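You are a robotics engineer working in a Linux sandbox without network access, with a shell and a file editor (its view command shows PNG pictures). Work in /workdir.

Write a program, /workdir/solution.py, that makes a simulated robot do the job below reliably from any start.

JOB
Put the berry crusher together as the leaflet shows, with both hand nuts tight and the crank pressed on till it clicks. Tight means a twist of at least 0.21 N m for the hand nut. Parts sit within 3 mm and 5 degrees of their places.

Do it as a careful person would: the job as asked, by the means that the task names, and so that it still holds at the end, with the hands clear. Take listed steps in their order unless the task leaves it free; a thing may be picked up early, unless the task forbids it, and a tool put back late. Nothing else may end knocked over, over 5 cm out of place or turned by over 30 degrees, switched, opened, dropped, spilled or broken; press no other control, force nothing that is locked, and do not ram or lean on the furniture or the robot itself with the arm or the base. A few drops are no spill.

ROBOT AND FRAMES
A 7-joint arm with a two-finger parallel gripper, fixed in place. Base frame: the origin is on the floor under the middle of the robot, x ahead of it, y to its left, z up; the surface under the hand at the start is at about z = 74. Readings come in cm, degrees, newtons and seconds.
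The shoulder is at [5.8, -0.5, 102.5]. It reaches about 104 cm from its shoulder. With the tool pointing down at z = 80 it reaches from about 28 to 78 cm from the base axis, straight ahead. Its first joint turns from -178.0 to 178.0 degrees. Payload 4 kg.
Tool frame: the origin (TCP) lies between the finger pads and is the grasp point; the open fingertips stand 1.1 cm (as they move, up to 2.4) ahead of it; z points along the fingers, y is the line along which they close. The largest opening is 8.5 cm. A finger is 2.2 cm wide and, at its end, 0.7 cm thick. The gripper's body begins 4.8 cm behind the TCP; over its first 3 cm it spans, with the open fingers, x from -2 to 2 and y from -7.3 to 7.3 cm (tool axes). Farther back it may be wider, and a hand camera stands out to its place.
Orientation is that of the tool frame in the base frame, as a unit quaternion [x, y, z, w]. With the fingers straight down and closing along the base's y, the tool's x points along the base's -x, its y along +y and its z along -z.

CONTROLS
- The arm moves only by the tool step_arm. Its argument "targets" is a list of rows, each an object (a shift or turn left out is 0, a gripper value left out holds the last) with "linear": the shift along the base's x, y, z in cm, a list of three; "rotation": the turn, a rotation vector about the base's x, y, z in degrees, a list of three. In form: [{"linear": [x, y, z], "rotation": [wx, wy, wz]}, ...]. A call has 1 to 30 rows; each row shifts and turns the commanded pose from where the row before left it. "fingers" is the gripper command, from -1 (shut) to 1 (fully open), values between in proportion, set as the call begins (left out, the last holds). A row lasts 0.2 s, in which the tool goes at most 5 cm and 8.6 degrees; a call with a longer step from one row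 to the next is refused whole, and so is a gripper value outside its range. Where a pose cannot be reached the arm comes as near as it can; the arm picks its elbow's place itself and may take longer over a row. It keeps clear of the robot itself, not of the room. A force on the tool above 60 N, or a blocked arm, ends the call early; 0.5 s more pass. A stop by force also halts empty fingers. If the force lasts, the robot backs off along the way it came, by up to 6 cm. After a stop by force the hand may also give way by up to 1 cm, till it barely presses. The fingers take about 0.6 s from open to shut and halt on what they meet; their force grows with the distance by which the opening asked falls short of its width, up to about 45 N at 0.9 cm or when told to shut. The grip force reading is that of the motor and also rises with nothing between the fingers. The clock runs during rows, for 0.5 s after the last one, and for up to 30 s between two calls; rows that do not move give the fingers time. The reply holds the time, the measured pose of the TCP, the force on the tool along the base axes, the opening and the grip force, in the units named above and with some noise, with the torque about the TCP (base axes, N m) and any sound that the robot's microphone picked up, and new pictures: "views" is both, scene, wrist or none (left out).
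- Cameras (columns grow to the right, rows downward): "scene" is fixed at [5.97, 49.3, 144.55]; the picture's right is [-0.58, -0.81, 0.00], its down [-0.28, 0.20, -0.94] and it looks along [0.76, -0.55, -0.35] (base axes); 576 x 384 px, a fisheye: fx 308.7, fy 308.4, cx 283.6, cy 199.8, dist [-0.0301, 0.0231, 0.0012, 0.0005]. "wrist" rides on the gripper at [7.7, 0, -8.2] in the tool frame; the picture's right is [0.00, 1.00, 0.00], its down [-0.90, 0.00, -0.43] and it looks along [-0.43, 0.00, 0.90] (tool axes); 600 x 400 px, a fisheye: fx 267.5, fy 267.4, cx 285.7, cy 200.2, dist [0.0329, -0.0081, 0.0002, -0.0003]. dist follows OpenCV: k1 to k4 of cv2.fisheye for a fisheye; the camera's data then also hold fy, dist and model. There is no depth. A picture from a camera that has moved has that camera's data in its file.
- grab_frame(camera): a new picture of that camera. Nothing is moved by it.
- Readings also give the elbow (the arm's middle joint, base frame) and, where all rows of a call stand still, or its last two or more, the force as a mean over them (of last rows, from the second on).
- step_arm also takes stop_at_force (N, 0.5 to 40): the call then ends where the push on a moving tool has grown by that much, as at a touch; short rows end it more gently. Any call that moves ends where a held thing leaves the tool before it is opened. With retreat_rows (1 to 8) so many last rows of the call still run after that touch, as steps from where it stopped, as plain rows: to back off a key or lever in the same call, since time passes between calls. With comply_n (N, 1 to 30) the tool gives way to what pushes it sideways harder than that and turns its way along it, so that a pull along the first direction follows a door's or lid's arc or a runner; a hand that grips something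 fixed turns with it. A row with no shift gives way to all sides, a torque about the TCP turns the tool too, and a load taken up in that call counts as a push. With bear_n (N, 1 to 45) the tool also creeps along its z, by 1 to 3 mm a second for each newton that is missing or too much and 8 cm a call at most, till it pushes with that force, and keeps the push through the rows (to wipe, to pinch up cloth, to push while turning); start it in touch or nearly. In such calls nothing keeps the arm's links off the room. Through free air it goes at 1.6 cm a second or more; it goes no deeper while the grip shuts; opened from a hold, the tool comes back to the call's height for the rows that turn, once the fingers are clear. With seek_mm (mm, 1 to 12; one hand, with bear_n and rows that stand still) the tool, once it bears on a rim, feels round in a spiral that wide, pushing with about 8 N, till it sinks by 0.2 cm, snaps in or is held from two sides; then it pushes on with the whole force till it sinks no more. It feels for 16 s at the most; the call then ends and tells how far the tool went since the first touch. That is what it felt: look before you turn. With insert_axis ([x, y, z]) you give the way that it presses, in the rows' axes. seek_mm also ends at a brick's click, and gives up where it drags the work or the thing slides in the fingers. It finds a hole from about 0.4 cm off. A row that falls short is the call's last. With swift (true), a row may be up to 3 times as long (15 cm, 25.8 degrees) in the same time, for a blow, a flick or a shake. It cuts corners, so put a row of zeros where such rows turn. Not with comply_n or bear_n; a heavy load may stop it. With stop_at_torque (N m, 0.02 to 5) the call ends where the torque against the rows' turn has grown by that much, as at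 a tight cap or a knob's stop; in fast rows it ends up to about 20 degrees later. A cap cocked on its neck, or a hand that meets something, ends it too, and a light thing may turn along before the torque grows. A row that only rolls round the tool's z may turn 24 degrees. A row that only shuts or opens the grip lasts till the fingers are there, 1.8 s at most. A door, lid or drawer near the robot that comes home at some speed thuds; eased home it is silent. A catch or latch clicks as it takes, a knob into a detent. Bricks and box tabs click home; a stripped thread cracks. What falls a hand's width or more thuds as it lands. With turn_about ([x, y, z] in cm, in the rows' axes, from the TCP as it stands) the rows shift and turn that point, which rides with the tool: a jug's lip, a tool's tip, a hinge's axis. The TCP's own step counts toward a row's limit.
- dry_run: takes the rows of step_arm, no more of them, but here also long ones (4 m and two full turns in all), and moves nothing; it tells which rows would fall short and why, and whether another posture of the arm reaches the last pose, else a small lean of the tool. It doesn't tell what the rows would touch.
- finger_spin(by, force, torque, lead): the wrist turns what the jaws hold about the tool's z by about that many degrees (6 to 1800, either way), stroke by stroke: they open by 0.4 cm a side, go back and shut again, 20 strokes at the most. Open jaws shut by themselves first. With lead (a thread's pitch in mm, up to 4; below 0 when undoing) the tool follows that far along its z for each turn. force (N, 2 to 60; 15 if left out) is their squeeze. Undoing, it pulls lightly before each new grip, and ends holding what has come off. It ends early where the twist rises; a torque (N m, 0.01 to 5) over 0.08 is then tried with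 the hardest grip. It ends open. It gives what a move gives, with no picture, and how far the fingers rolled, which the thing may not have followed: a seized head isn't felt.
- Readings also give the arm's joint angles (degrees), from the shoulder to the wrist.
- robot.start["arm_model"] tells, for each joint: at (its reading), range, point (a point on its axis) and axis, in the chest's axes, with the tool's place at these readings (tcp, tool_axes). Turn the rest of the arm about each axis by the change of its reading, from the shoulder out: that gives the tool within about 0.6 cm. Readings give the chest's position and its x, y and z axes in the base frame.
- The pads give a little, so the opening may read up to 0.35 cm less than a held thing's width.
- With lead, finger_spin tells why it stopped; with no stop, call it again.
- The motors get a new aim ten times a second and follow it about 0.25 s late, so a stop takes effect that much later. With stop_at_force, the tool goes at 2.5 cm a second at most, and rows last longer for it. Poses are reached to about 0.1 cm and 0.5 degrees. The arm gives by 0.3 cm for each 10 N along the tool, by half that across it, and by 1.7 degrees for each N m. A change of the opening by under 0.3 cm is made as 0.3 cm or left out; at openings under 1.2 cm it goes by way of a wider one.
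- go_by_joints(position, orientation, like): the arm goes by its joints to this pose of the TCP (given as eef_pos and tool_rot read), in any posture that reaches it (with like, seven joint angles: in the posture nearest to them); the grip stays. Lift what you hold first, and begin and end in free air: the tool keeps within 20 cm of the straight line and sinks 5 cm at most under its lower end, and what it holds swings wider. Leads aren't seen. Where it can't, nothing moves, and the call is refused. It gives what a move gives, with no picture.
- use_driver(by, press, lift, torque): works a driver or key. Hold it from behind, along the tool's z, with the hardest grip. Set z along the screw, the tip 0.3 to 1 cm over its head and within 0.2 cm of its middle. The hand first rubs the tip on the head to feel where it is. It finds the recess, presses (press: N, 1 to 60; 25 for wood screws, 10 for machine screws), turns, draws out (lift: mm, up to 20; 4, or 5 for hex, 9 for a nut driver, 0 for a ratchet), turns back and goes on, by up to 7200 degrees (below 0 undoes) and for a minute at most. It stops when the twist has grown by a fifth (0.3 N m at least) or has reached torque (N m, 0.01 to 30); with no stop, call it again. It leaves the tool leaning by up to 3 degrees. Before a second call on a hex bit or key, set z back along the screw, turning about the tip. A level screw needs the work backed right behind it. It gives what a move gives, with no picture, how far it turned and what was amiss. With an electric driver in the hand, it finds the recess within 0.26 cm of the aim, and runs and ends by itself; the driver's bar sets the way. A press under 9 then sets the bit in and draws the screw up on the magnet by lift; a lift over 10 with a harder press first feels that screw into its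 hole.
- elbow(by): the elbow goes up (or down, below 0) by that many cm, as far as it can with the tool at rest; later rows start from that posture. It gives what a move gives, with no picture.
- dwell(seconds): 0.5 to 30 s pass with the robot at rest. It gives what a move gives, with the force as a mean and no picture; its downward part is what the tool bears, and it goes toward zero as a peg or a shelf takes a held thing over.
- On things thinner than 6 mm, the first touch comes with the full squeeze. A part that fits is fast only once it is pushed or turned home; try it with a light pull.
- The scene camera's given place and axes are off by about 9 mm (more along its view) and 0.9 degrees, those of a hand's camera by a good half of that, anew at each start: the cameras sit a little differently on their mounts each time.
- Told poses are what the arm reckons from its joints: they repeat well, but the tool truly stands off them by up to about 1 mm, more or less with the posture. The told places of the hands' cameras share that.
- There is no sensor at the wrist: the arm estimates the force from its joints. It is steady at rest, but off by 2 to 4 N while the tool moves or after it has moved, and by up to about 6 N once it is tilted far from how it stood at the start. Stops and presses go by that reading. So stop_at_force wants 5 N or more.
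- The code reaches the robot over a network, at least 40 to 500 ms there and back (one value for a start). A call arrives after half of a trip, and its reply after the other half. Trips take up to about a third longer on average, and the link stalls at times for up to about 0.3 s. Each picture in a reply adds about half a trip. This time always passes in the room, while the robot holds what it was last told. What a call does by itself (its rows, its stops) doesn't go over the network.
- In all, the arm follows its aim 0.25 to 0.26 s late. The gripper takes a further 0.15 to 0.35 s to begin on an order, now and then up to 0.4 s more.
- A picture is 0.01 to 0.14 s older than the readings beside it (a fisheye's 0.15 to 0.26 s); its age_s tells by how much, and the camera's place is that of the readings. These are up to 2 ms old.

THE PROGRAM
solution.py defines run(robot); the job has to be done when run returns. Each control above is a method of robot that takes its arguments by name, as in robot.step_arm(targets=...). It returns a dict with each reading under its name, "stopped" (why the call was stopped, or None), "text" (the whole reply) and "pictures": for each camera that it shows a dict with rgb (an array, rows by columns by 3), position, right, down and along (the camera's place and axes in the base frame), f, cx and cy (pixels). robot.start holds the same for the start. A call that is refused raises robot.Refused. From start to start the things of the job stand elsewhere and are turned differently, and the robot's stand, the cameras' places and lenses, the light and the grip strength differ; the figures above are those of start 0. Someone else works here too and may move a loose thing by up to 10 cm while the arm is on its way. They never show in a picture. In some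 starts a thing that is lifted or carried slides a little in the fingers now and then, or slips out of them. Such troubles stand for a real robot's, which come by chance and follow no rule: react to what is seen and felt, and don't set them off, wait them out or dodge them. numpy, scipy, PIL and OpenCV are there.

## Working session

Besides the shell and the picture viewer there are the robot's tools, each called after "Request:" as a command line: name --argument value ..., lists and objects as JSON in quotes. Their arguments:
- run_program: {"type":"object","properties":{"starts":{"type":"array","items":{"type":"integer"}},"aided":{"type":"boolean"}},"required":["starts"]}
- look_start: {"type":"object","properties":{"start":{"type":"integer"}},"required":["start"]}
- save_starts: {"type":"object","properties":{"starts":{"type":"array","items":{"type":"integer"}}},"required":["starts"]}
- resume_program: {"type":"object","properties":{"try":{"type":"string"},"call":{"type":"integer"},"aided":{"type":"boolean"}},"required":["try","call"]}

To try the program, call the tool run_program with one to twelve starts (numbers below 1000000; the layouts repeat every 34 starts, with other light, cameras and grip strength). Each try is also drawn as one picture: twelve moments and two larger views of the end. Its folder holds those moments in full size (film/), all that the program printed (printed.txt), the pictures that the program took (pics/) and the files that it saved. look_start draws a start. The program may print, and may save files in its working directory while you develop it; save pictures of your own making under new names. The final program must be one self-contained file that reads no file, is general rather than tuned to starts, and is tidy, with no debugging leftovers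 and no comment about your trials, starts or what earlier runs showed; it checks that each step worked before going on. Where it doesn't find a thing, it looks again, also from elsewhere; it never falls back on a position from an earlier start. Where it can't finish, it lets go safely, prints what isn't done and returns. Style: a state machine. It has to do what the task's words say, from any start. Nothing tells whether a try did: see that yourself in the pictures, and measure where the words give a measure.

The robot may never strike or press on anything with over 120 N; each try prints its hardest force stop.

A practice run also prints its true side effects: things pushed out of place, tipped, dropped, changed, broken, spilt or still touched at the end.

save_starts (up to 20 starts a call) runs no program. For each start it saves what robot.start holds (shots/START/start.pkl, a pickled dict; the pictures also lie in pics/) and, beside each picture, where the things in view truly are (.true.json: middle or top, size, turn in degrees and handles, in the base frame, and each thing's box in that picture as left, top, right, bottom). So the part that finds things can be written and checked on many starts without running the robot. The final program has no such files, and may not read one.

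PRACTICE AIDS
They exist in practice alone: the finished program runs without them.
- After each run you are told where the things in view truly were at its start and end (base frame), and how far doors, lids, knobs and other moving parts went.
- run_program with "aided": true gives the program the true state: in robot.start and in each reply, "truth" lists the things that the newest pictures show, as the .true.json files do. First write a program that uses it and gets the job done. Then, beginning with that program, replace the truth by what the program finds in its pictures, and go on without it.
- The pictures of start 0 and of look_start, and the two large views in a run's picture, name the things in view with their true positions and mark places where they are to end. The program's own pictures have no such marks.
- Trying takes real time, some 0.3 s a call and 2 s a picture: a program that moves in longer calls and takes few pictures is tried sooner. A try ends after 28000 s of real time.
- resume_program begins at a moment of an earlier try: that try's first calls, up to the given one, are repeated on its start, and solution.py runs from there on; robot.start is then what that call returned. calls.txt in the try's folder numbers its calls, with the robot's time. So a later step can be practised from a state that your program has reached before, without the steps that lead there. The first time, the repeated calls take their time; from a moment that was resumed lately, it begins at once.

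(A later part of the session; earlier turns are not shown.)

```bash
cd /workdir && wc -l src/*.py dev/*.py && cat build.sh && cat src/a_geometry.py src/b_models.py
```

```text
   195 src/a_geometry.py
   150 src/b_models.py
   336 src/c_vision.py
   196 src/d_arm.py
   218 src/e_scene.py
   173 src/f_plan.py
   414 src/g_task.py
    48 dev/base.py
    20 dev/detect.py
    84 dev/dims.py
    23 dev/fit_b.py
    16 dev/fit_finger.py
    27 dev/fit_frame.py
    12 dev/fit_hold.py
    61 dev/fit_parts.py
    31 dev/geo.py
    22 dev/harness.py
    40 dev/lib.py
    13 dev/mont.py
    27 dev/plan_test.py
    23 dev/show.py
    96 dev/t_log.py
    32 dev/t_survey.py
  2257 total
#!/bin/bash
# build.sh [extra dev file ...]: solution.py from src/ (+ dev tails)
cd /workdir; cat src/*.py "$@" > solution.py; python3 -m py_compile solution.py
import collections
import contextlib
import functools
import itertools
import math
import weakref

import cv2
import numpy as np
from scipy.spatial import ConvexHull
from scipy.spatial.transform import Rotation

# Units: cm, degrees, newtons. A pose is a 4 x 4 matrix.
X, Y, Z = np.eye(3)


# ------------------------------------------------------------------ geometry

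def wrap(angle, period=360.0):
    return (angle + period / 2) % period - period / 2


def unit(v):
    return v / (np.linalg.norm(v, axis=-1, keepdims=True) + 1e-12)


def rot(vector):
    return Rotation.from_rotvec(np.asarray(vector, float), degrees=True).as_matrix()


def rotvec(matrix):
    return Rotation.from_matrix(matrix[:3, :3]).as_rotvec(degrees=True)


def pose(position=(0, 0, 0), turn=0.0):
    """A pose from a position and either a rotation matrix or a yaw."""
    T = np.eye(4)
    T[:3, :3] = turn if np.ndim(turn) == 2 else rot(Z * turn)
    T[:3, 3] = position
    return T


def inv(T):
    return pose(-T[:3, :3].T @ T[:3, 3], T[:3, :3].T)


def apply(T, points):
    return np.asarray(points, float) @ T[:3, :3].T + T[:3, 3]


def bearing_of(v):
    return math.degrees(math.atan2(v[1], v[0]))


def yaw_of(T):
    return bearing_of(T[:3, 0])


def tilt_of(T):
    return math.degrees(math.acos(min(1.0, max(-1.0, T[2, 2]))))


def nudged(T, d):
    """T shifted by d[:3] and turned by d[3:] about its own origin, in the outer axes."""
    return pose(T[:3, 3] + d[:3], rot(d[3:]) @ T[:3, :3])


def between(A, B):
    """The nudge that takes A to B."""
    return np.r_[B[:3, 3] - A[:3, 3], rotvec(B[:3, :3] @ A[:3, :3].T)]


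def apart(A, B):
    """Distance and angle between two poses."""
    return np.linalg.norm(between(A, B).reshape(2, 3), axis=1)


# -------------------------------------------------------------- solid models

def box(x0, x1, y0, y1, z0, z1):
    return np.array(list(itertools.product((x0, x1), (y0, y1), (z0, z1))), float)


def prism(outline, axis, low, high):
    return np.array([np.insert(np.array(p, float), axis, h) for h in (low, high) for p in outline])


def lathe(profile, axis=2, at=(0, 0), sides=24):
    """A convex solid of revolution from (radius, height) pairs."""
    angles = np.arange(sides) * 2 * math.pi / sides
    return np.array([np.insert([at[0] + r * math.cos(a), at[1] + r * math.sin(a)], axis, h)
                     for r, h in profile for a in angles])


def mirrored(points, sx=1, sy=1):
    return points * np.array([sx, sy, 1.0])


class Model:
    """A union of coloured convex solids, with sample points on its edges and faces."""

    def __init__(self, solids, holes=(), step=0.25, least=1):
        self.solids = solids
        self.vertices = np.vstack([v for _, v in solids])
        self.centre = (self.vertices.min(0) + self.vertices.max(0)) / 2
        self.radius = np.linalg.norm(self.vertices - self.centre, axis=1).max()
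        self.planes, edges, faces, first = [], [], [], 0
        for colour, v in solids:
            hull = ConvexHull(v)
            equations = hull.equations
            _, keep = np.unique(equations.round(4) + 0.0, axis=0, return_index=True)
            self.planes.append(equations[keep])
            for f, corners in enumerate(hull.simplices):
                faces += self._face_samples(v[corners], equations[f, :3], colour, 1.6 * step)
                for k, g in enumerate(hull.neighbors[f]):
                    if g > f and equations[f, :3] @ equations[g, :3] < 0.9999:
                        i, j = np.delete(corners, k)
                        count = max(least, round(np.linalg.norm(v[i] - v[j]) / step))
                        edges += [(first + i, first + j, (n + 0.5) / count, *equations[f, :3], *equations[g, :3])
                                  for n in range(count)]
            first += len(v)
        self.first_plane = np.cumsum([0] + [len(p) for p in self.planes[:-1]])
        self.planes = np.vstack(self.planes)
        self._keep_outer_edges(np.array(edges))
        for centre, normal, radius in holes:
            self._add_hole(np.array(centre, float), np.array(normal, float), radius)
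        points, normals = np.array([f[0] for f in faces]), np.array([f[1] for f in faces])
        outer = ~self.contains(points + 0.02 * normals)
        self.face_points, self.face_normals = points[outer], normals[outer]
        self.face_colours = np.array([f[2] for f in faces])[outer]

    @staticmethod
    def _face_samples(triangle, normal, colour, step):
        a, b, c = triangle
        rng = np.random.default_rng(int(abs(triangle.sum() + normal @ [1, 2, 3]) * 1e4))
        count = int(np.linalg.norm(np.cross(b - a, c - a)) / 2 / step ** 2 + rng.random())
        return [(w @ triangle, normal, colour) for w in rng.dirichlet([1, 1, 1], count)]

    def _keep_outer_edges(self, edges):
        a, b = self.vertices[edges[:, 0].astype(int)], self.vertices[edges[:, 1].astype(int)]
        points, n1, n2 = a + (b - a) * edges[:, 2:3], edges[:, 3:6], edges[:, 6:9]
        keep = ~(self.contains(points + 0.03 * n1 - 0.005 * n2) | self.contains(points + 0.03 * n2 - 0.005 * n1))
        self.edge_ends = edges[keep, :3]
        self.points, self.tangents = points[keep], unit(b - a)[keep]
        self.n1, self.n2 = n1[keep], n2[keep]
        self.sharp = np.sum(self.n1 * self.n2, axis=1) < 0.6

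    def _add_hole(self, centre, normal, radius, count=16):
        u = unit(np.cross(normal, [0.3, 0.5, 0.8]))
        angles = np.arange(count)[:, None] * 2 * math.pi / count
        radial = np.cos(angles) * u + np.sin(angles) * np.cross(normal, u)
        self.points = np.vstack([self.points, centre + radius * radial])
        self.tangents = np.vstack([self.tangents, np.cross(normal, radial)])
        self.n1 = np.vstack([self.n1, np.tile(normal, (count, 1))])
        self.n2 = np.vstack([self.n2, np.tile(-normal * 1e-3, (count, 1))])
        self.sharp = np.r_[self.sharp, np.ones(count, bool)]

    def depth(self, points):
        """Roughly the signed distance to the model, below zero inside."""
        side = points @ self.planes[:, :3].T + self.planes[:, 3]
        return np.maximum.reduceat(side, self.first_plane, axis=1).min(axis=1)

    def contains(self, points):
        return self.depth(points) < 0

    def hides(self, points, eye, grow=-0.004):
        """Which of the lines from the points to the eye pass through the model."""
        line = eye - points
        share = np.clip(np.sum((self.centre - points) * line, axis=1) / np.sum(line * line, axis=1), 0, 1)
        hidden = np.linalg.norm(points + share[:, None] * line - self.centre, axis=1) < self.radius + abs(grow)
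        if hidden.any():
            start = (points[hidden] @ self.planes[:, :3].T + self.planes[:, 3] - grow).astype(np.float32)
            slope = (self.planes[:, :3] @ eye + self.planes[:, 3] - grow).astype(np.float32) - start
            slope[np.abs(slope) < 1e-9] = 1e-9
            t = -start / slope
            enter = np.maximum.reduceat(np.where(slope < 0, t, 0), self.first_plane, axis=1)
            leave = np.minimum.reduceat(np.where(slope > 0, t, 1), self.first_plane, axis=1)
            hidden[hidden] = (np.maximum(enter, 0) < np.minimum(leave, 1)).any(axis=1)
        return hidden

    def edges_seen_from(self, eye):
        """Indices of the visible edge samples, and which of them lie on an outline."""
        towards = unit(eye - self.points)
        f1, f2 = np.sum(towards * self.n1, axis=1), np.sum(towards * self.n2, axis=1)
        outline = f1 * f2 < 0
        crease = self.sharp & (np.minimum(f1, f2) > 0.08)
        index = np.flatnonzero((outline | crease) & (np.abs(np.sum(towards * self.tangents, axis=1)) < 0.96))
        index = index[~self.hides(self.points[index], eye)]
        return index, outline[index]

    def faces_seen_from(self, eye):
        index = np.flatnonzero(np.sum(unit(eye - self.face_points) * self.face_normals, axis=1) > 0.1)
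        return index[~self.hides(self.face_points[index], eye)]


# ---------------------------------------------------------- the kit's shapes
# The frame's axes: x from the chute's low end to the back, y to the left, z up from the table.
# A loose part's origin is the middle of its foot; a roller's and the crank's lie on their axis.

WALL_Y, WALL_TOP = 5.3, 11.2
NOTCH_X, NOTCH_FLOOR = 2.35, 7.82
GROOVE_X, GROOVE_FLOOR = 5.5, 5.65
SHAFT_Z, STUD_TOP = 9.65, 13.4
SIGNS = (1, -1)
CORNERS = tuple(itertools.product(SIGNS, SIGNS))


def frame_model():
    solids = [('green', box(-8.47, 8.47, -8.55, 8.55, 0, 0.82)),
              ('steel', prism([(-10, 2.05), (6.02, 5.0), (6.02, 4.8), (-10, 1.85)], 1, -4.6, 4.6))]
    for sy in SIGNS:
        solids += [('green', mirrored(b, 1, sy)) for b in (
            box(-7.98, 7.98, 4.6, 6, 0.82, 5.72), box(-5.23, 5.23, 4.6, 6, 5.72, NOTCH_FLOOR),
            box(-1.05, 1.05, 4.6, 6, NOTCH_FLOOR, WALL_TOP))]
        solids.append(('steel', lathe([(0.4, WALL_TOP), (0.4, 13.25), (0.3, STUD_TOP)], 2, (0, sy * WALL_Y), 12)))
    for sx, sy in CORNERS:
        solids += [('green', mirrored(b, sx, sy)) for b in (
            box(3.65, 5.23, 4.6, 6, NOTCH_FLOOR, WALL_TOP), box(5.23, 5.77, 5.23, 6, 5.72, WALL_TOP),
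            box(5.77, 7.98, 4.6, 6, 5.72, WALL_TOP))]
        solids.append(('steel', lathe([(0.4, WALL_TOP), (0.4, 12.27), (0.2, 12.7)], 2, (sx * 6.9, sy * WALL_Y), 12)))
        solids.append(('steel', lathe([(0.58, 0.82), (0.58, 1.3)], 2, (sx * 6.8, sy * 7.39), 6)))
    return Model(solids, step=0.4)


def bearing_model():
    solids = [('brass', prism([(-1.16, 0), (1.16, 0), (1.26, 0.16), (1.26, 1.15), (-1.26, 1.15), (-1.26, 0.16)],
                              0, -0.71, 0.71))]
    cheek = prism([(0.66, 1.15), (1.26, 1.15), (1.26, 3.42), (0.84, 3.42), (0.66, 2.93)], 0, -0.75, 0.75)
    flange = prism([(0.88, 0), (1, 0), (1, 3.42), (0.75, 3.42), (0.75, 0.45)], 1, 0.84, 1.58)
    solids += [('brass', mirrored(cheek, 1, sy)) for sy in SIGNS]
    return Model(solids + [('brass', mirrored(flange, sx, sy)) for sx, sy in CORNERS], step=0.17)


def board_model():
    return Model([('white', box(-0.225, 0.225, -5.17, 5.17, 0, 5.55))], step=0.3, least=16)


def roller_model(colour, long_end):
    shaft = [(0.5, -long_end), (0.6, 0.15 - long_end), (0.6, 8.0), (0.5, 8.15)]
    return Model([(colour, lathe([(2.19, -4.16), (2.19, 4.16)], 1)), ('steel', lathe(shaft, 1))], step=0.35)


def keeper_model():
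    feet = [('steel', mirrored(box(-0.48, 0.48, 1.8, 2.95, 0, 0.97), 1, sy)) for sy in SIGNS]
    return Model([('steel', box(-0.9, 0.9, -4.59, 4.59, 0.97, 1.9))] + feet, [((0, 0, 1.9), Z, 0.46)], step=0.25)


def nut_model():
    lobe = np.vstack([lathe([(0.42, 1.38), (0.42, 2.6)], 2, (0.955, 0), 16),
                      prism([(0, 0), (0.863, 0.627), (0.863, -0.627)], 2, 1.38, 2.6)])
    lobes = [('black', lobe @ rot(Z * 72 * k)) for k in range(5)]
    return Model([('brass', lathe([(0.85, 0), (0.85, 1.38)]))] + lobes, step=0.17)


def hopper_model():
    solids = []
    for s in SIGNS:
        solids += [('red', v) for v in (
            mirrored(prism([(-5.3, 0.7), (5.3, 0.7), (8.5, 7.2), (-8.5, 7.2)], 1, 3.5, 3.8), 1, s),
            mirrored(prism([(5, 0.7), (5.3, 0.7), (8.5, 7.2), (8.2, 7.2)], 1, -3.5, 3.5), s, 1),
            mirrored(box(5.05, 7.97, -6.38, 6.38, 0, 0.7), s, 1))]
    return Model(solids, [((sx * 6.9, sy * WALL_Y, 0.7), Z, 0.47) for sx, sy in CORNERS], step=0.45)


def crank_model():
    """The bore opens toward +y, the arm hangs down and the handle points toward -y."""
    handle = [(0.7, -1.4), (1.0, -3.75), (0.97, -4.9), (0.58, -5.4)]
    return Model([('red', lathe([(1.3, -1.4), (1.3, 1.4)], 1)), ('red', box(-0.735, 0.735, -1.4, -0.65, -6.5, 0)),
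                  ('wood', lathe(handle, 1, (0, -5.7)))], [((0, 1.4, 0), Y, 0.78)], step=0.22)


def cradle_model():
    solids = [('wood', box(-6.17, 6.17, -6.15, 6.15, 0, 0.6))]
    for sy in SIGNS:
        solids += [('wood', mirrored(b, 1, sy)) for b in (
            box(-6.17, 6.17, 4.8, 6, 0.6, 2.6), box(-3.07, 3.07, 4.8, 6, 2.6, 3.6),
            box(4.53, 6.17, 4.8, 6, 2.6, 3.6), box(-6.17, -4.53, 4.8, 6, 2.6, 3.6))]
    return Model(solids, step=0.5)


def rest_model():
    return Model([('wood', b) for b in (
        box(-3, 3, -3.4, 2.55, 0, 0.8), box(-2.38, 2.38, -0.47, 1.35, 0.8, 7),
        box(1.39, 2.38, -0.47, 1.35, 7, 7.8), box(-2.38, -1.39, -0.47, 1.35, 7, 7.8))], step=0.35)


def stand_model():
    return Model([('wood', box(-3.7, 3.7, -4.47, 4.47, 0, 2.4))], step=0.4)


def leaflet_model():
    sheet = prism([(0, 0), (14.5, 26.3), (14.8, 26.1), (0.3, 0)], 1, -21, 21)
    return Model([('white', sheet)], step=1.2)


def group_model(*members):
    """One model from several (model, pose) pairs."""
    return Model([(colour, apply(T, v)) for model, T in members for colour, v in model.solids], step=0.4)


# --------------------------------------------------------------- the gripper

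FULL_OPENING = 8.5


def fingertip(width):
    """How far the fingertips stand ahead of the tool's origin; they swing on an arc."""
    return math.sqrt(5.75 ** 2 - (width / 2 - 0.55) ** 2) - 3.27


def pad_solids(width):
    tip = fingertip(width)
    outline = [(s * x, tip - back) for s in SIGNS for x, back in ((1.1, 3.85), (1.1, 0.48), (0.6, 0))]
    return [('black', mirrored(prism(outline, 1, width / 2, width / 2 + 0.67), 1, s)) for s in SIGNS]


@functools.lru_cache(maxsize=None)
def pads_model(width):
    return Model(pad_solids(width), step=0.15)


@functools.lru_cache(maxsize=None)
def linkage_model(width):
    """The hand without its pads, and without the camera."""
    half, tip, shut = width / 2, fingertip(width), 1 - width / FULL_OPENING
    knuckle = (6.9 - 0.7 * shut, -8.7 + 2.4 * shut)
    back = prism([(half + 0.67, tip - 0.5), (half + 1.35, tip - 1.1), (half + 1.9, tip - 4), (half + 0.67, tip - 4)],
                 0, -0.8, 0.8)
    links = prism([(half + 0.1, tip - 3.9), (half + 1.6, tip - 3.6), (half + 3.2, tip - 4.9), knuckle, (4.3, -10),
                   (0.7, -8)], 0, -2, 2)
    solids = [('black', mirrored(v, 1, s)) for v in (back, links) for s in SIGNS]
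    return Model(solids + [('black', box(-2, 2, -3, 3, -10, -6.2))], step=0.8)


@functools.lru_cache(maxsize=None)
def hand_points(width):
    """Points on the skin of the whole hand, in the tool frame."""
    housing = Model([('black', v) for v in (
        lathe([(4.2, -9), (4.6, -14), (4.6, -30)], 2, sides=12), box(-6.2, -3, -2.5, 2.5, -13.5, -7.8),
        box(3, 9.2, -4.6, 4.6, -18, -12), prism([(6.4, -8.6), (9.6, -7.2), (11, -10), (8, -12), (3, -12)], 1, -3, 3))],
        step=1.3)
    pads = Model(pad_solids(width), step=0.45)
    return np.vstack([p for m in (housing, linkage_model(width), pads) for p in (m.points, m.face_points, m.vertices)])
```

```bash
cd /workdir && cat src/c_vision.py src/d_arm.py
```

```text
# -------------------------------------------------------------------- vision

def soft(value, low, high):
    """0 at low, 1 at high, linear in between."""
    return np.clip((value - low) / (high - low), 0, 1)


def smeared(image, size):
    return cv2.blur(cv2.blur(image, (size, size)), (size, size))


def sample(image, uv):
    count = uv[..., 0].size
    flat = np.resize(uv.astype(np.float32), (count // 1000 + 1, min(count, 1000), 2))
    got = cv2.remap(image, flat, None, cv2.INTER_LINEAR, borderMode=cv2.BORDER_REPLICATE)
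    return got.reshape(-1, *image.shape[2:])[:count].reshape(uv.shape[:-1] + image.shape[2:])


def told_camera(picture):
    axes = np.array([picture['right'], picture['down'], picture['along']], float).T
    return pose(picture['position'], Rotation.from_matrix(axes).as_matrix())


class Rig:
    """What is known of the hand's camera and of the table under it."""

    def __init__(self, picture, tool):
        self.told = inv(tool) @ told_camera(picture)
        self.camera = self.told.copy()
        self.table_z = 74.0
        self.table_colour = None


class View:
    """One picture of the hand's camera."""
    BINS = 8

    def __init__(self, rig, picture, width):
        self.rig, self.width = rig, round(min(max(width, 0.0), FULL_OPENING), 1)
        self.tool = told_camera(picture) @ inv(rig.told)
        self.focal = np.array([picture['f'], picture.get('fy', picture['f'])])
        self.middle = np.array([picture['cx'], picture['cy']])
        self.distortion = [float(k) for k in picture.get('dist', np.zeros(4))]
        self.rgb = np.asarray(picture['rgb'])
        self.size = np.array(self.rgb.shape[1::-1])

    @property
    def camera(self):
        return self.tool @ self.rig.camera

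    def _stretch(self, angle):
        k, a2 = self.distortion, angle * angle
        return 1 + a2 * (k[0] + a2 * (k[1] + a2 * (k[2] + a2 * k[3])))

    def pixels(self, x, y, z):
        """Column and row of points given in the camera's axes."""
        radius = np.sqrt(x * x + y * y) + 1e-9
        angle = np.minimum(np.arctan2(radius, z), 1.7)
        scale = angle * self._stretch(angle) / radius
        return [c + f * w * scale for c, f, w in zip(self.middle.tolist(), self.focal.tolist(), (x, y))]

    def project(self, points):
        return np.stack(self.pixels(*np.moveaxis(apply(inv(self.camera), points), -1, 0)), axis=-1)

    def on_level(self, uv, z):
        """Where the rays through these pixels meet a level plane."""
        p = (np.asarray(uv, float) - self.middle) / self.focal
        bent = np.linalg.norm(p, axis=-1, keepdims=True) + 1e-9
        angle = bent
        for _ in range(5):
            angle = bent / self._stretch(angle)
        ray = np.concatenate([p * np.sin(angle) / bent, np.cos(angle)], axis=-1) @ self.camera[:3, :3].T
        eye = self.camera[:3, 3]
        return eye + ray * (z - eye[2]) / np.minimum(ray[..., 2:], -1e-3)

    def shows(self, points, others=(), hand_margin=0.06):
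        """Which points are in the picture and hidden neither by the hand nor by the other things."""
        uv = self.project(points)
        seen = ((uv > 5) & (uv < self.size - 6)).all(axis=1)
        seen &= np.linalg.norm((uv - self.middle) / self.focal, axis=1) < 1.07
        blockers = [(model, T, -0.03) for model, T in others]
        if hand_margin is not None:
            blockers += [(pads_model(self.width), self.tool, hand_margin),
                         (linkage_model(self.width), self.tool, hand_margin + 0.1)]
        for model, T, grow in blockers:
            if seen.any():
                back = inv(T)
                seen[seen] = ~model.hides(apply(back, points[seen]), apply(back, self.camera[:3, 3]), grow)
        return seen

    def table(self):
        """The colour of the bare table in this picture."""
        pixels = self.rgb[:self.size[1] * 2 // 3:4, ::4].reshape(-1, 3).astype(np.float32) + 1
        tint = np.log(pixels[:, [0, 2]] / pixels[:, 1:2])
        bright = pixels[:, 1] > 0.6 * np.percentile(pixels[:, 1], 90)
        if self.rig.table_colour is None:
            like = bright & (tint[:, 0] - tint[:, 1] > 0.15) & (np.abs(tint[:, 0] - 0.08) < 0.2)
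        else:
            known = np.log(self.rig.table_colour[[0, 2]] / self.rig.table_colour[1])
            like = bright & (np.linalg.norm(tint - known, axis=1) < 0.08)
        if like.sum() < 300:
            return np.median(pixels[bright], axis=0) if self.rig.table_colour is None else self.rig.table_colour
        return np.median(pixels[like], axis=0)

    def image(self):
        """Brightness and two stressed colour differences, on a scale where the table is 1."""
        rgb = cv2.GaussianBlur(self.rgb.astype(np.float32), (0, 0), 0.6) / self.table.astype(np.float32)
        mix = np.array([[0.3, 0.5, 0.2], [1.0, -1.0, 0.0], [0.6, 0.6, -1.2]], np.float32)
        return cv2.transform(rgb, mix)

    def colours(self):
        """For each colour of the kit, how much each pixel looks like it."""
        rgb = cv2.GaussianBlur(self.rgb.astype(np.float32), (0, 0), 0.9) / self.table.astype(np.float32) + 0.03
        red, blue = np.log(rgb[..., 0] / rgb[..., 1]), np.log(rgb[..., 2] / rgb[..., 1])
        light = rgb[..., 1]
        bare = ((np.abs(red) < 0.06) & (np.abs(blue + 0.03) < 0.07) & (light > 0.5)).astype(np.float32)
        red, blue = (tint - smeared(tint * bare, 61) / (smeared(bare, 61) + 0.05) for tint in (red, blue))
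        plain = soft(np.abs(red + 0.02), 0.2, 0.12)
        grey = soft(blue, 0.025, 0.075) * plain
        return {'green': soft(red, -0.13, -0.28),
                'red': soft(red, 0.25, 0.45) * soft(blue, -0.4, -0.25),
                'brass': soft(blue, -0.35, -0.6) * soft(red, 0.6, 0.45),
                'wood': soft(red - blue, 0.08, 0.2) * soft(blue, -0.6, -0.42) * soft(red, 0.4, 0.3),
                'black': plain * np.maximum(soft(light, 0.6, 0.42) * soft(blue, -0.08, 0.02),
                                            soft(light, 0.95, 0.65) * soft(blue, 0.05, 0.1)),
                'steel': grey * soft(light, 0.3, 0.5),
                'white': grey * soft(light, 0.45, 0.65),
                'table': soft(np.hypot(red, blue), 0.075, 0.035) * soft(light, 0.4, 0.55)}

    def edge_maps(self):
        """For each direction, how clearly an edge with that normal runs near each pixel."""
        image = cv2.GaussianBlur(self.image, (0, 0), 0.7)
        gx, gy = cv2.Sobel(image, cv2.CV_32F, 1, 0) / 8, cv2.Sobel(image, cv2.CV_32F, 0, 1) / 8
        c, s = np.sum(gx * gx - gy * gy, axis=2), 2 * np.sum(gx * gy, axis=2)
        strength = np.sqrt(np.hypot(c, s))
        clear = soft(strength, 0.01, 0.045)
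        maps = []
        for k in range(self.BINS):
            double = 2 * math.pi * k / self.BINS
            agree = (c * math.cos(double) + s * math.sin(double)) / (strength ** 2 + 1e-9)
            maps.append(cv2.GaussianBlur(clear * soft(agree, 0.3, 0.85), (0, 0), 1.0))
        return np.array(maps)


class Outline:
    """The edges and faces of a model that one view should show."""

    def __init__(self, view, model, T, others=(), hand_margin=0.06):
        self.view, self.model, self.T, self.context = view, model, T, (others, hand_margin)
        self.eye = apply(inv(T), view.camera[:3, 3])
        index, outer = model.edges_seen_from(self.eye)
        seen = view.shows(apply(T, model.points[index]), others, hand_margin)
        self.share = seen.mean() if len(seen) else 0.0
        index, self.outer = index[seen], outer[seen]
        self.local = model.points[index]
        self.points = apply(T, self.local)
        self.uv = view.project(self.points)
        along = unit(view.project(apply(T, self.local + 0.01 * model.tangents[index])) - self.uv)
        self.normals = along[:, ::-1] * [1, -1]
        self.weights = np.where(self.outer, 1.0, 0.3)

    def faces(self):
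        index = self.model.faces_seen_from(self.eye)
        index = index[::len(index) // 100 + 1]
        index = index[self.view.shows(apply(self.T, self.model.face_points[index]), *self.context)]
        return self.model.face_points[index], self.model.face_colours[index]

    def _pixels(self, local, shifts):
        back = inv(self.view.camera)
        points, shifts = apply(back @ self.T, local).astype(np.float32), (shifts @ back[:3, :3].T).astype(np.float32)
        u, v = self.view.pixels(*(points.T[:, None] + shifts.T[:, :, None]))
        return (np.clip(w + 0.5, 0, size - 1).astype(np.int32) for w, size in zip((u, v), self.view.size.tolist()))

    def edge_scores(self, shifts):
        """How well the edges match at each of these small shifts, from 0 to 1."""
        some = slice(None, None, len(self.local) // 160 + 1)
        u, v = self._pixels(self.local[some], shifts)
        direction = np.arctan2(self.normals[some, 1], self.normals[some, 0]) / math.pi
        found = self.view.edge_maps[np.rint(direction * View.BINS).astype(int) % View.BINS, v, u]
        return found @ self.weights[some] / self.weights[some].sum()

    def colour_scores(self, shifts):
        local, colours = self.faces
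        if not len(local):
            return np.zeros(len(shifts))
        u, v = self._pixels(local, shifts)
        return sum(self.view.colours[c][v[:, colours == c], u[:, colours == c]].sum(axis=1)
                   for c in set(colours)) / len(local)

    def offsets(self, reach):
        """Pixels from each sample to the nearest clear edge along its normal, and that edge's weight."""
        steps = np.arange(-reach - 1, reach + 1.01, 0.5)
        line = self.uv[:, None] + steps[:, None] * self.normals[:, None]
        side = self.normals[:, None, ::-1] * [1, -1]
        profile = sum(sample(self.view.image, line + k * side) for k in (-1, 0, 1)) / 3
        slope = np.linalg.norm(profile[:, 2:] - profile[:, :-2], axis=2)
        peaks = (slope[:, 1:-1] >= slope[:, :-2]) & (slope[:, 1:-1] > slope[:, 2:])
        appeal = peaks * np.sqrt(slope[:, 1:-1]) * np.exp(-(steps[2:-2] / reach) ** 2)
        row, best = np.arange(len(slope)), appeal.argmax(axis=1) + 1
        before, top, after = slope[row, best - 1], slope[row, best], slope[row, best + 1]
        offset = steps[1:-1][best] + np.clip(0.25 * (before - after) / np.minimum(before - 2 * top + after, -1e-6),
                                             -0.25, 0.25)
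        return offset, soft(top, 0.012, 0.05) * peaks.any(axis=1) * self.weights

    def slopes(self, origin, axes):
        """Pixels along the normals for each cm and degree that the thing moves about origin, in those axes."""
        push = np.stack([np.sum((self.view.project(self.points + 0.01 * a) - self.uv) * self.normals, axis=1)
                         for a in np.eye(3)], axis=1) / 0.01
        return np.hstack([push @ axes, np.radians(np.cross(self.points - origin, push)) @ axes])


def robust_step(slopes, offsets, weights, prior, drift, reach):
    """A least-squares step that discounts stray edges; prior holds each unknown's spread about -drift."""
    stiffness, step = 1 / np.square(prior), np.zeros(len(prior))
    for scale in np.geomspace(reach, max(0.45, reach / 4), 6):
        w = weights / (1 + ((offsets - slopes @ step) / scale) ** 2) ** 2
        step = np.linalg.solve(slopes.T @ (slopes * w[:, None]) + np.diag(stiffness),
                               slopes.T @ (w * offsets) - stiffness * drift)
    return step


ON_TABLE = (1.0, 1.0, 0.001, 0.001, 0.001, 20.0)


def refine(views, model, T, spread, others=(), reaches=(4, 3, 2, 2), axes=np.eye(3), hand_margin=0.06):
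    """Fit a model's pose to the edges in the views; spread is how far it may shift and turn in those axes."""
    drift = np.zeros(6)
    for reach in reaches:
        outlines = [o for o in (Outline(v, model, T, others, hand_margin) for v in views) if len(o.uv) > 5]
        if not outlines:
            break
        offsets, weights = np.concatenate([o.offsets(reach) for o in outlines], axis=1)
        slopes = np.vstack([o.slopes(T[:3, 3], axes) for o in outlines])
        step = robust_step(slopes, offsets, weights, np.array(spread, float), drift, reach)
        drift += step
        T = nudged(T, np.r_[axes @ step[:3], axes @ step[3:]])
    return T


def agreement(views, model, T, others=(), hand_margin=0.06):
    """The shares of a model's outline and of its colours that the views bear out, and how much of it they show."""
    outlines = [o for o in (Outline(v, model, T, others, hand_margin) for v in views) if o.outer.sum() > 8]
    if not outlines:
        return 0.0, 0.0, 0.0
    hits = []
    for o in outlines:
        offset, weight = o.offsets(2.5)
        hits.append(((np.abs(offset) < 1.0) * np.minimum(1, 2 * weight))[o.outer])
    counts = [len(h) for h in hits]
    colour = np.average([o.colour_scores(np.zeros((1, 3)))[0] for o in outlines], weights=counts)
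    return np.concatenate(hits).mean(), colour, max(o.share for o in outlines)


def quality(views, model, T, others=()):
    """How well the views bear out a model at a pose, from 0 to 1."""
    edges, colour, share = agreement(views, model, T, others)
    return (0.65 * edges + 0.35 * colour) * min(1.0, share / 0.6)


def search(views, model, starts, shifts, others=(), hand_margin=0.06):
    """Try each start pose at each shift. Gives (score, pose) for each start's best shift, the best first."""
    results = []
    for T in starts:
        total, weight = np.zeros(len(shifts)), 0.15
        for o in (Outline(v, model, T, others, hand_margin) for v in views):
            if len(o.uv) > 10:
                total += o.share * (o.edge_scores(shifts) + 0.7 * o.colour_scores(shifts))
                weight += o.share
        results.append((total.max() / weight, pose(T[:3, 3] + shifts[total.argmax()], T[:3, :3])))
    return sorted(results, key=lambda r: -r[0])


def level_grid(reach, step):
    ticks = np.arange(-reach, reach + step / 2, step)
    return np.array([(x, y, 0) for x in ticks for y in ticks])


def find_pads(views):
    """Shift the camera on its mount until the finger pads are where the pictures show them."""
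    rig, ticks = views[0].rig, np.arange(-2.1, 2.11, 0.15)
    shifts = np.array(list(itertools.product(ticks, repeat=3)))
    total = 0
    for view in views:
        o = Outline(view, pads_model(view.width), view.tool, [(linkage_model(view.width), view.tool)], None)
        turned = shifts @ view.tool[:3, :3].T
        total = total + o.edge_scores(turned) + 0.5 * o.colour_scores(turned)
    rig.camera[:3, 3] -= shifts[np.argmax(total)]


def calibrate(views, frame_model_, frame, reaches=(7, 5, 4, 3, 2, 2, 2)):
    """Fit the camera's mount and the frame's pose together, to the edges of the frame and the pads."""
    rig = views[0].rig
    prior = np.r_[np.full(3, 1.0), np.full(3, 2.0), 2, 2, 1, 0.02, 0.02, 10, np.full(3 * len(views), 0.012)]
    drift = np.zeros(len(prior))
    for reach in reaches:
        blocks, measured = [], []
        for i, view in enumerate(views):
            tool = view.tool
            for o in (Outline(view, frame_model_, nudged(frame, np.r_[drift[12 + 3 * i:15 + 3 * i], 0, 0, 0])),
                      Outline(view, pads_model(view.width), tool, [(linkage_model(view.width), tool)], None)):
                if len(o.uv) < 10:
                    continue
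                block = np.zeros((len(o.uv), len(prior)))
                block[:, :6] = -o.slopes(view.camera[:3, 3], tool[:3, :3])
                offsets, weights = o.offsets(reach)
                if o.model is frame_model_:
                    block[:, 6:12] = o.slopes(frame[:3, 3], np.eye(3))
                    block[:, 12 + 3 * i:15 + 3 * i] = block[:, 6:9]
                else:
                    weights = weights * o.outer
                blocks.append(block)
                measured.append((offsets, weights))
        step = robust_step(np.vstack(blocks), *np.concatenate(measured, axis=1), prior, drift, reach)
        drift += step
        rig.camera, frame = nudged(rig.camera, step[:6]), nudged(frame, step[6:12])
    return frame


def colour_patches(view, colour, z, least_area):
    """Patches of a colour, as seen on a level plane: (middle, area in cm2), the largest first."""
    mask = (view.colours[colour] > 0.5).astype(np.uint8)
    count, labels, stats, middles = cv2.connectedComponentsWithStats(mask)
    found = []
    for k in np.flatnonzero(stats[1:, cv2.CC_STAT_AREA] >= 10) + 1:
        middle, right, below = view.on_level(middles[k] + [[0, 0], [1, 0], [0, 1]], z)
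        area = stats[k, cv2.CC_STAT_AREA] * np.linalg.norm(np.cross(right - middle, below - middle))
        if area >= least_area and np.linalg.norm(middle - view.camera[:3, 3]) < 110:
            found.append((middle, area))
    return sorted(found, key=lambda f: -f[1])


# ----------------------------------------------------------------------- arm

DOWN = np.diag([1.0, -1.0, -1.0])


def pointing_down(position, heading, pitch=0.0):
    """A tool pose with the camera toward heading; pitch swings the fingers away from the camera's side."""
    return pose(position, rot(Z * heading) @ rot(Y * pitch) @ DOWN)


class Kinematics:
    """The arm's joints, to tell beforehand which poses it reaches with its elbow up."""
    STRETCH = 71.8

    def __init__(self, start):
        model = start['arm_model']
        chest = pose(start['chest position'], np.array(start['chest axes'], float).T)
        self.zero, self.limits = np.array(model['at']), np.array(model['range'])
        self.points, self.axes = apply(chest, model['point']), unit(np.array(model['axis']) @ chest[:3, :3].T)
        self.tool = chest @ pose(model['tcp'], Rotation.from_matrix(np.array(model['tool_axes']).T).as_matrix())
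        self.shoulder = np.array([*self.points[0, :2], self.points[1, 2]])
        self.hand_length = (self.tool[:3, 3] - self.points[5]) @ self.tool[:3, 2]

    def forward(self, joints):
        turns = rot(self.axes * (joints - self.zero)[:, None])
        T, points, axes = np.eye(4), [], []
        for point, axis, turn in zip(self.points, self.axes, turns):
            points.append(apply(T, point))
            axes.append(T[:3, :3] @ axis)
            T = T @ pose(point - turn @ point, turn)
        T = T @ self.tool
        axes = np.array(axes)
        return T, np.hstack([np.radians(np.cross(axes, T[:3, 3] - np.array(points))), axes]).T

    def azimuth(self, position):
        return bearing_of(position - self.shoulder)

    def radius(self, position):
        return np.linalg.norm((position - self.shoulder)[:2])

    def stretch(self, T):
        return np.linalg.norm(T[:3, 3] - self.hand_length * T[:3, 2] - self.shoulder)

    def joints(self, T):
        """The joint angles for a pose, or None where one would come near its end."""
        if self.stretch(T) > self.STRETCH + 0.5:
            return None
        azimuth = self.azimuth(T[:3, 3])
        q = np.array([azimuth, 45, 0, 75, 0, 60, wrap(yaw_of(T) - azimuth)], float)
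        free = [0, 1, 3, 4, 5, 6]
        for _ in range(25):
            now, slopes = self.forward(q)
            error = between(now, T)
            if np.abs(error).max() < 0.05:
                q[6] = wrap(q[6])
                room = np.minimum(q - self.limits[:, 0], self.limits[:, 1] - q)
                return q if (room > [10, 10, 10, 6, 100, 5, 14]).all() and q[5] > 12 else None
            step = np.linalg.lstsq(slopes[:, free], error, rcond=None)[0]
            q[free] += step * min(1.0, 25 / np.abs(step).max())
        return None

    def leaned_to_reach(self, T):
        """The pose, with the fingers swung outward as far as it takes to reach it."""
        axis = rot(Z * self.azimuth(T[:3, 3])) @ -Y
        for lean in np.arange(0, 45, 0.5):
            leaned = pose(T[:3, 3], rot(axis * lean) @ T[:3, :3])
            if self.stretch(leaned) <= self.STRETCH:
                break
        return leaned

    def _polar(self, T):
        p, azimuth = T[:3, 3], self.azimuth(T[:3, 3])
        swing = np.cross(-Z, T[:3, 2])
        swing = unit(swing) * math.degrees(math.acos(min(1.0, -T[2, 2])))
        heading = yaw_of(rot(-swing) @ T[:3, :3])
        return np.r_[self.radius(p), azimuth, p[2], wrap(heading - azimuth), (rot(-Z * azimuth) @ swing)[:2]]

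    def _pose(self, polar):
        radius, azimuth, z, roll, *swing = polar
        outward = rot(Z * azimuth)
        position = np.r_[(self.shoulder + radius * outward[:, 0])[:2], z]
        return pose(position, outward @ rot([*swing, 0]) @ rot(Z * roll) @ DOWN)

    def route(self, start, goal, height, inner=60.0):
        """Poses that go up to a height, round the shoulder at no more than the inner radius, and down."""
        a, b = self._polar(start), self._polar(goal)
        top_a, top_b = a.copy(), b.copy()
        top_a[2], top_b[2] = max(a[2], height), max(b[2], height)
        in_a, in_b = top_a.copy(), top_b.copy()
        if abs(a[1] - b[1]) > 12 or abs(a[3] - b[3]) > 45:
            in_a[0], in_b[0] = min(a[0], inner), min(b[0], inner)
        corners, poses = [a, top_a, in_a, in_b, top_b, b], []
        for p, q in zip(corners, corners[1:]):
            change = np.abs(q - p)
            count = math.ceil(max(math.hypot(change[0], change[2], math.radians(change[1]) * max(p[0], q[0])) / 3.5,
                                  (change[1] + change[3]) / 7.5, change[4:].max() / 4) - 1e-3)
            poses += [self.leaned_to_reach(self._pose(p + (q - p) * (k + 1) / count)) for k in range(count)]
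        return poses[:-1] + [goal]


class Blocked(Exception):
    """A move through free air met something or fell short."""


class Dropped(Exception):
    """The part has left the fingers."""


class Arm:
    """Moves and readings. The tool's pose is kept in line with the camera's told place."""

    def __init__(self, robot):
        self.robot, self.kinematics = robot, Kinematics(robot.start)
        self.correction, self.heard, self.view, self.held_width = np.zeros(6), '', None, None
        self._note(robot.start, with_picture=False)
        self.rig = Rig(robot.start['pictures']['wrist'], self.tool)
        self.commanded = self.reading

    def _note(self, reply, with_picture=True):
        self.reply, self.width = reply, reply['width']
        self.reading = pose(reply['eef_pos'], Rotation.from_quat(reply['tool_rot']).as_matrix())
        self.force = np.array(reply.get('mean force', reply['wrist_force']), float)
        self.heard += str(reply.get('heard', ''))
        if with_picture and 'wrist' in reply['pictures']:
            self.view = View(self.rig, reply['pictures']['wrist'], self.width)
            self.correction = between(self.reading, self.view.tool)
        return reply

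    @property
    def tool(self):
        return nudged(self.reading, self.correction)

    @property
    def aim(self):
        return nudged(self.commanded, self.correction)

    def call(self, control, **arguments):
        """A control that moves the arm in its own way."""
        reply = self._note(getattr(self.robot, control)(**arguments))
        self.commanded = self.reading
        return reply

    def follow(self, poses, pace=4.5, opening=None, look=False, **options):
        """Go through the poses, by at most pace cm a row. Gives the reason if the robot stopped."""
        rows, last = [], self.aim
        for T in poses:
            change = between(last, T)
            count = max(1, math.ceil(max(np.linalg.norm(change[:3]) / pace, np.linalg.norm(change[3:]) / 8.4) - 1e-6))
            rows += [{'linear': (change[:3] / count).tolist(), 'rotation': (change[3:] / count).tolist()}] * count
            last = T
        rows += [{}] * (2 * look if rows else 1)
        if opening is not None:
            options['fingers'] = float(np.clip(2 * opening / FULL_OPENING - 1, -1, 1))
        goal = nudged(last, -self.correction)
        for k in range(0, len(rows), 30):
            views = 'wrist' if look and k + 30 >= len(rows) else 'none'
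            reply = self._note(self.robot.step_arm(targets=rows[k:k + 30], views=views, **options))
            why = reply['stopped'] or ('out of reach' if 'out of reach' in reply['text'] else None)
            if why:
                goal = self.reading
                break
        self.commanded = goal
        if self.held_width and self.width < 0.5 * self.held_width:
            self.held_width = None
            raise Dropped
        return why

    def move(self, *poses, **options):
        """A move through free air. Gives the picture, if one is asked for."""
        why = self.follow(poses, **options)
        miss = between(self.commanded, self.reading)
        self.commanded = nudged(self.commanded, miss * (0.3 if np.linalg.norm(miss[:3]) < 0.25 else 1))
        distance, angle = apart(self.tool, poses[-1])
        if why:
            self.look()
        if distance > 1.0 or angle > 4:
            raise Blocked(why or 'the arm fell short')
        return self.view

    def feel_in(self, way):
        """Bear on a rim and feel round for the hole."""
        self.call('step_arm', targets=[{}] * 3, bear_n=12, seek_mm=5, insert_axis=way.tolist())

    def look(self, opening=None):
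        self.follow([], opening=opening, look=True)
        return self.view

    def open(self, opening):
        self.held_width = None
        self.follow([], opening=opening)

    def raise_elbow(self):
        if abs(self.reply['joint angles'][2]) > 25:
            self.call('elbow', by=15)
```

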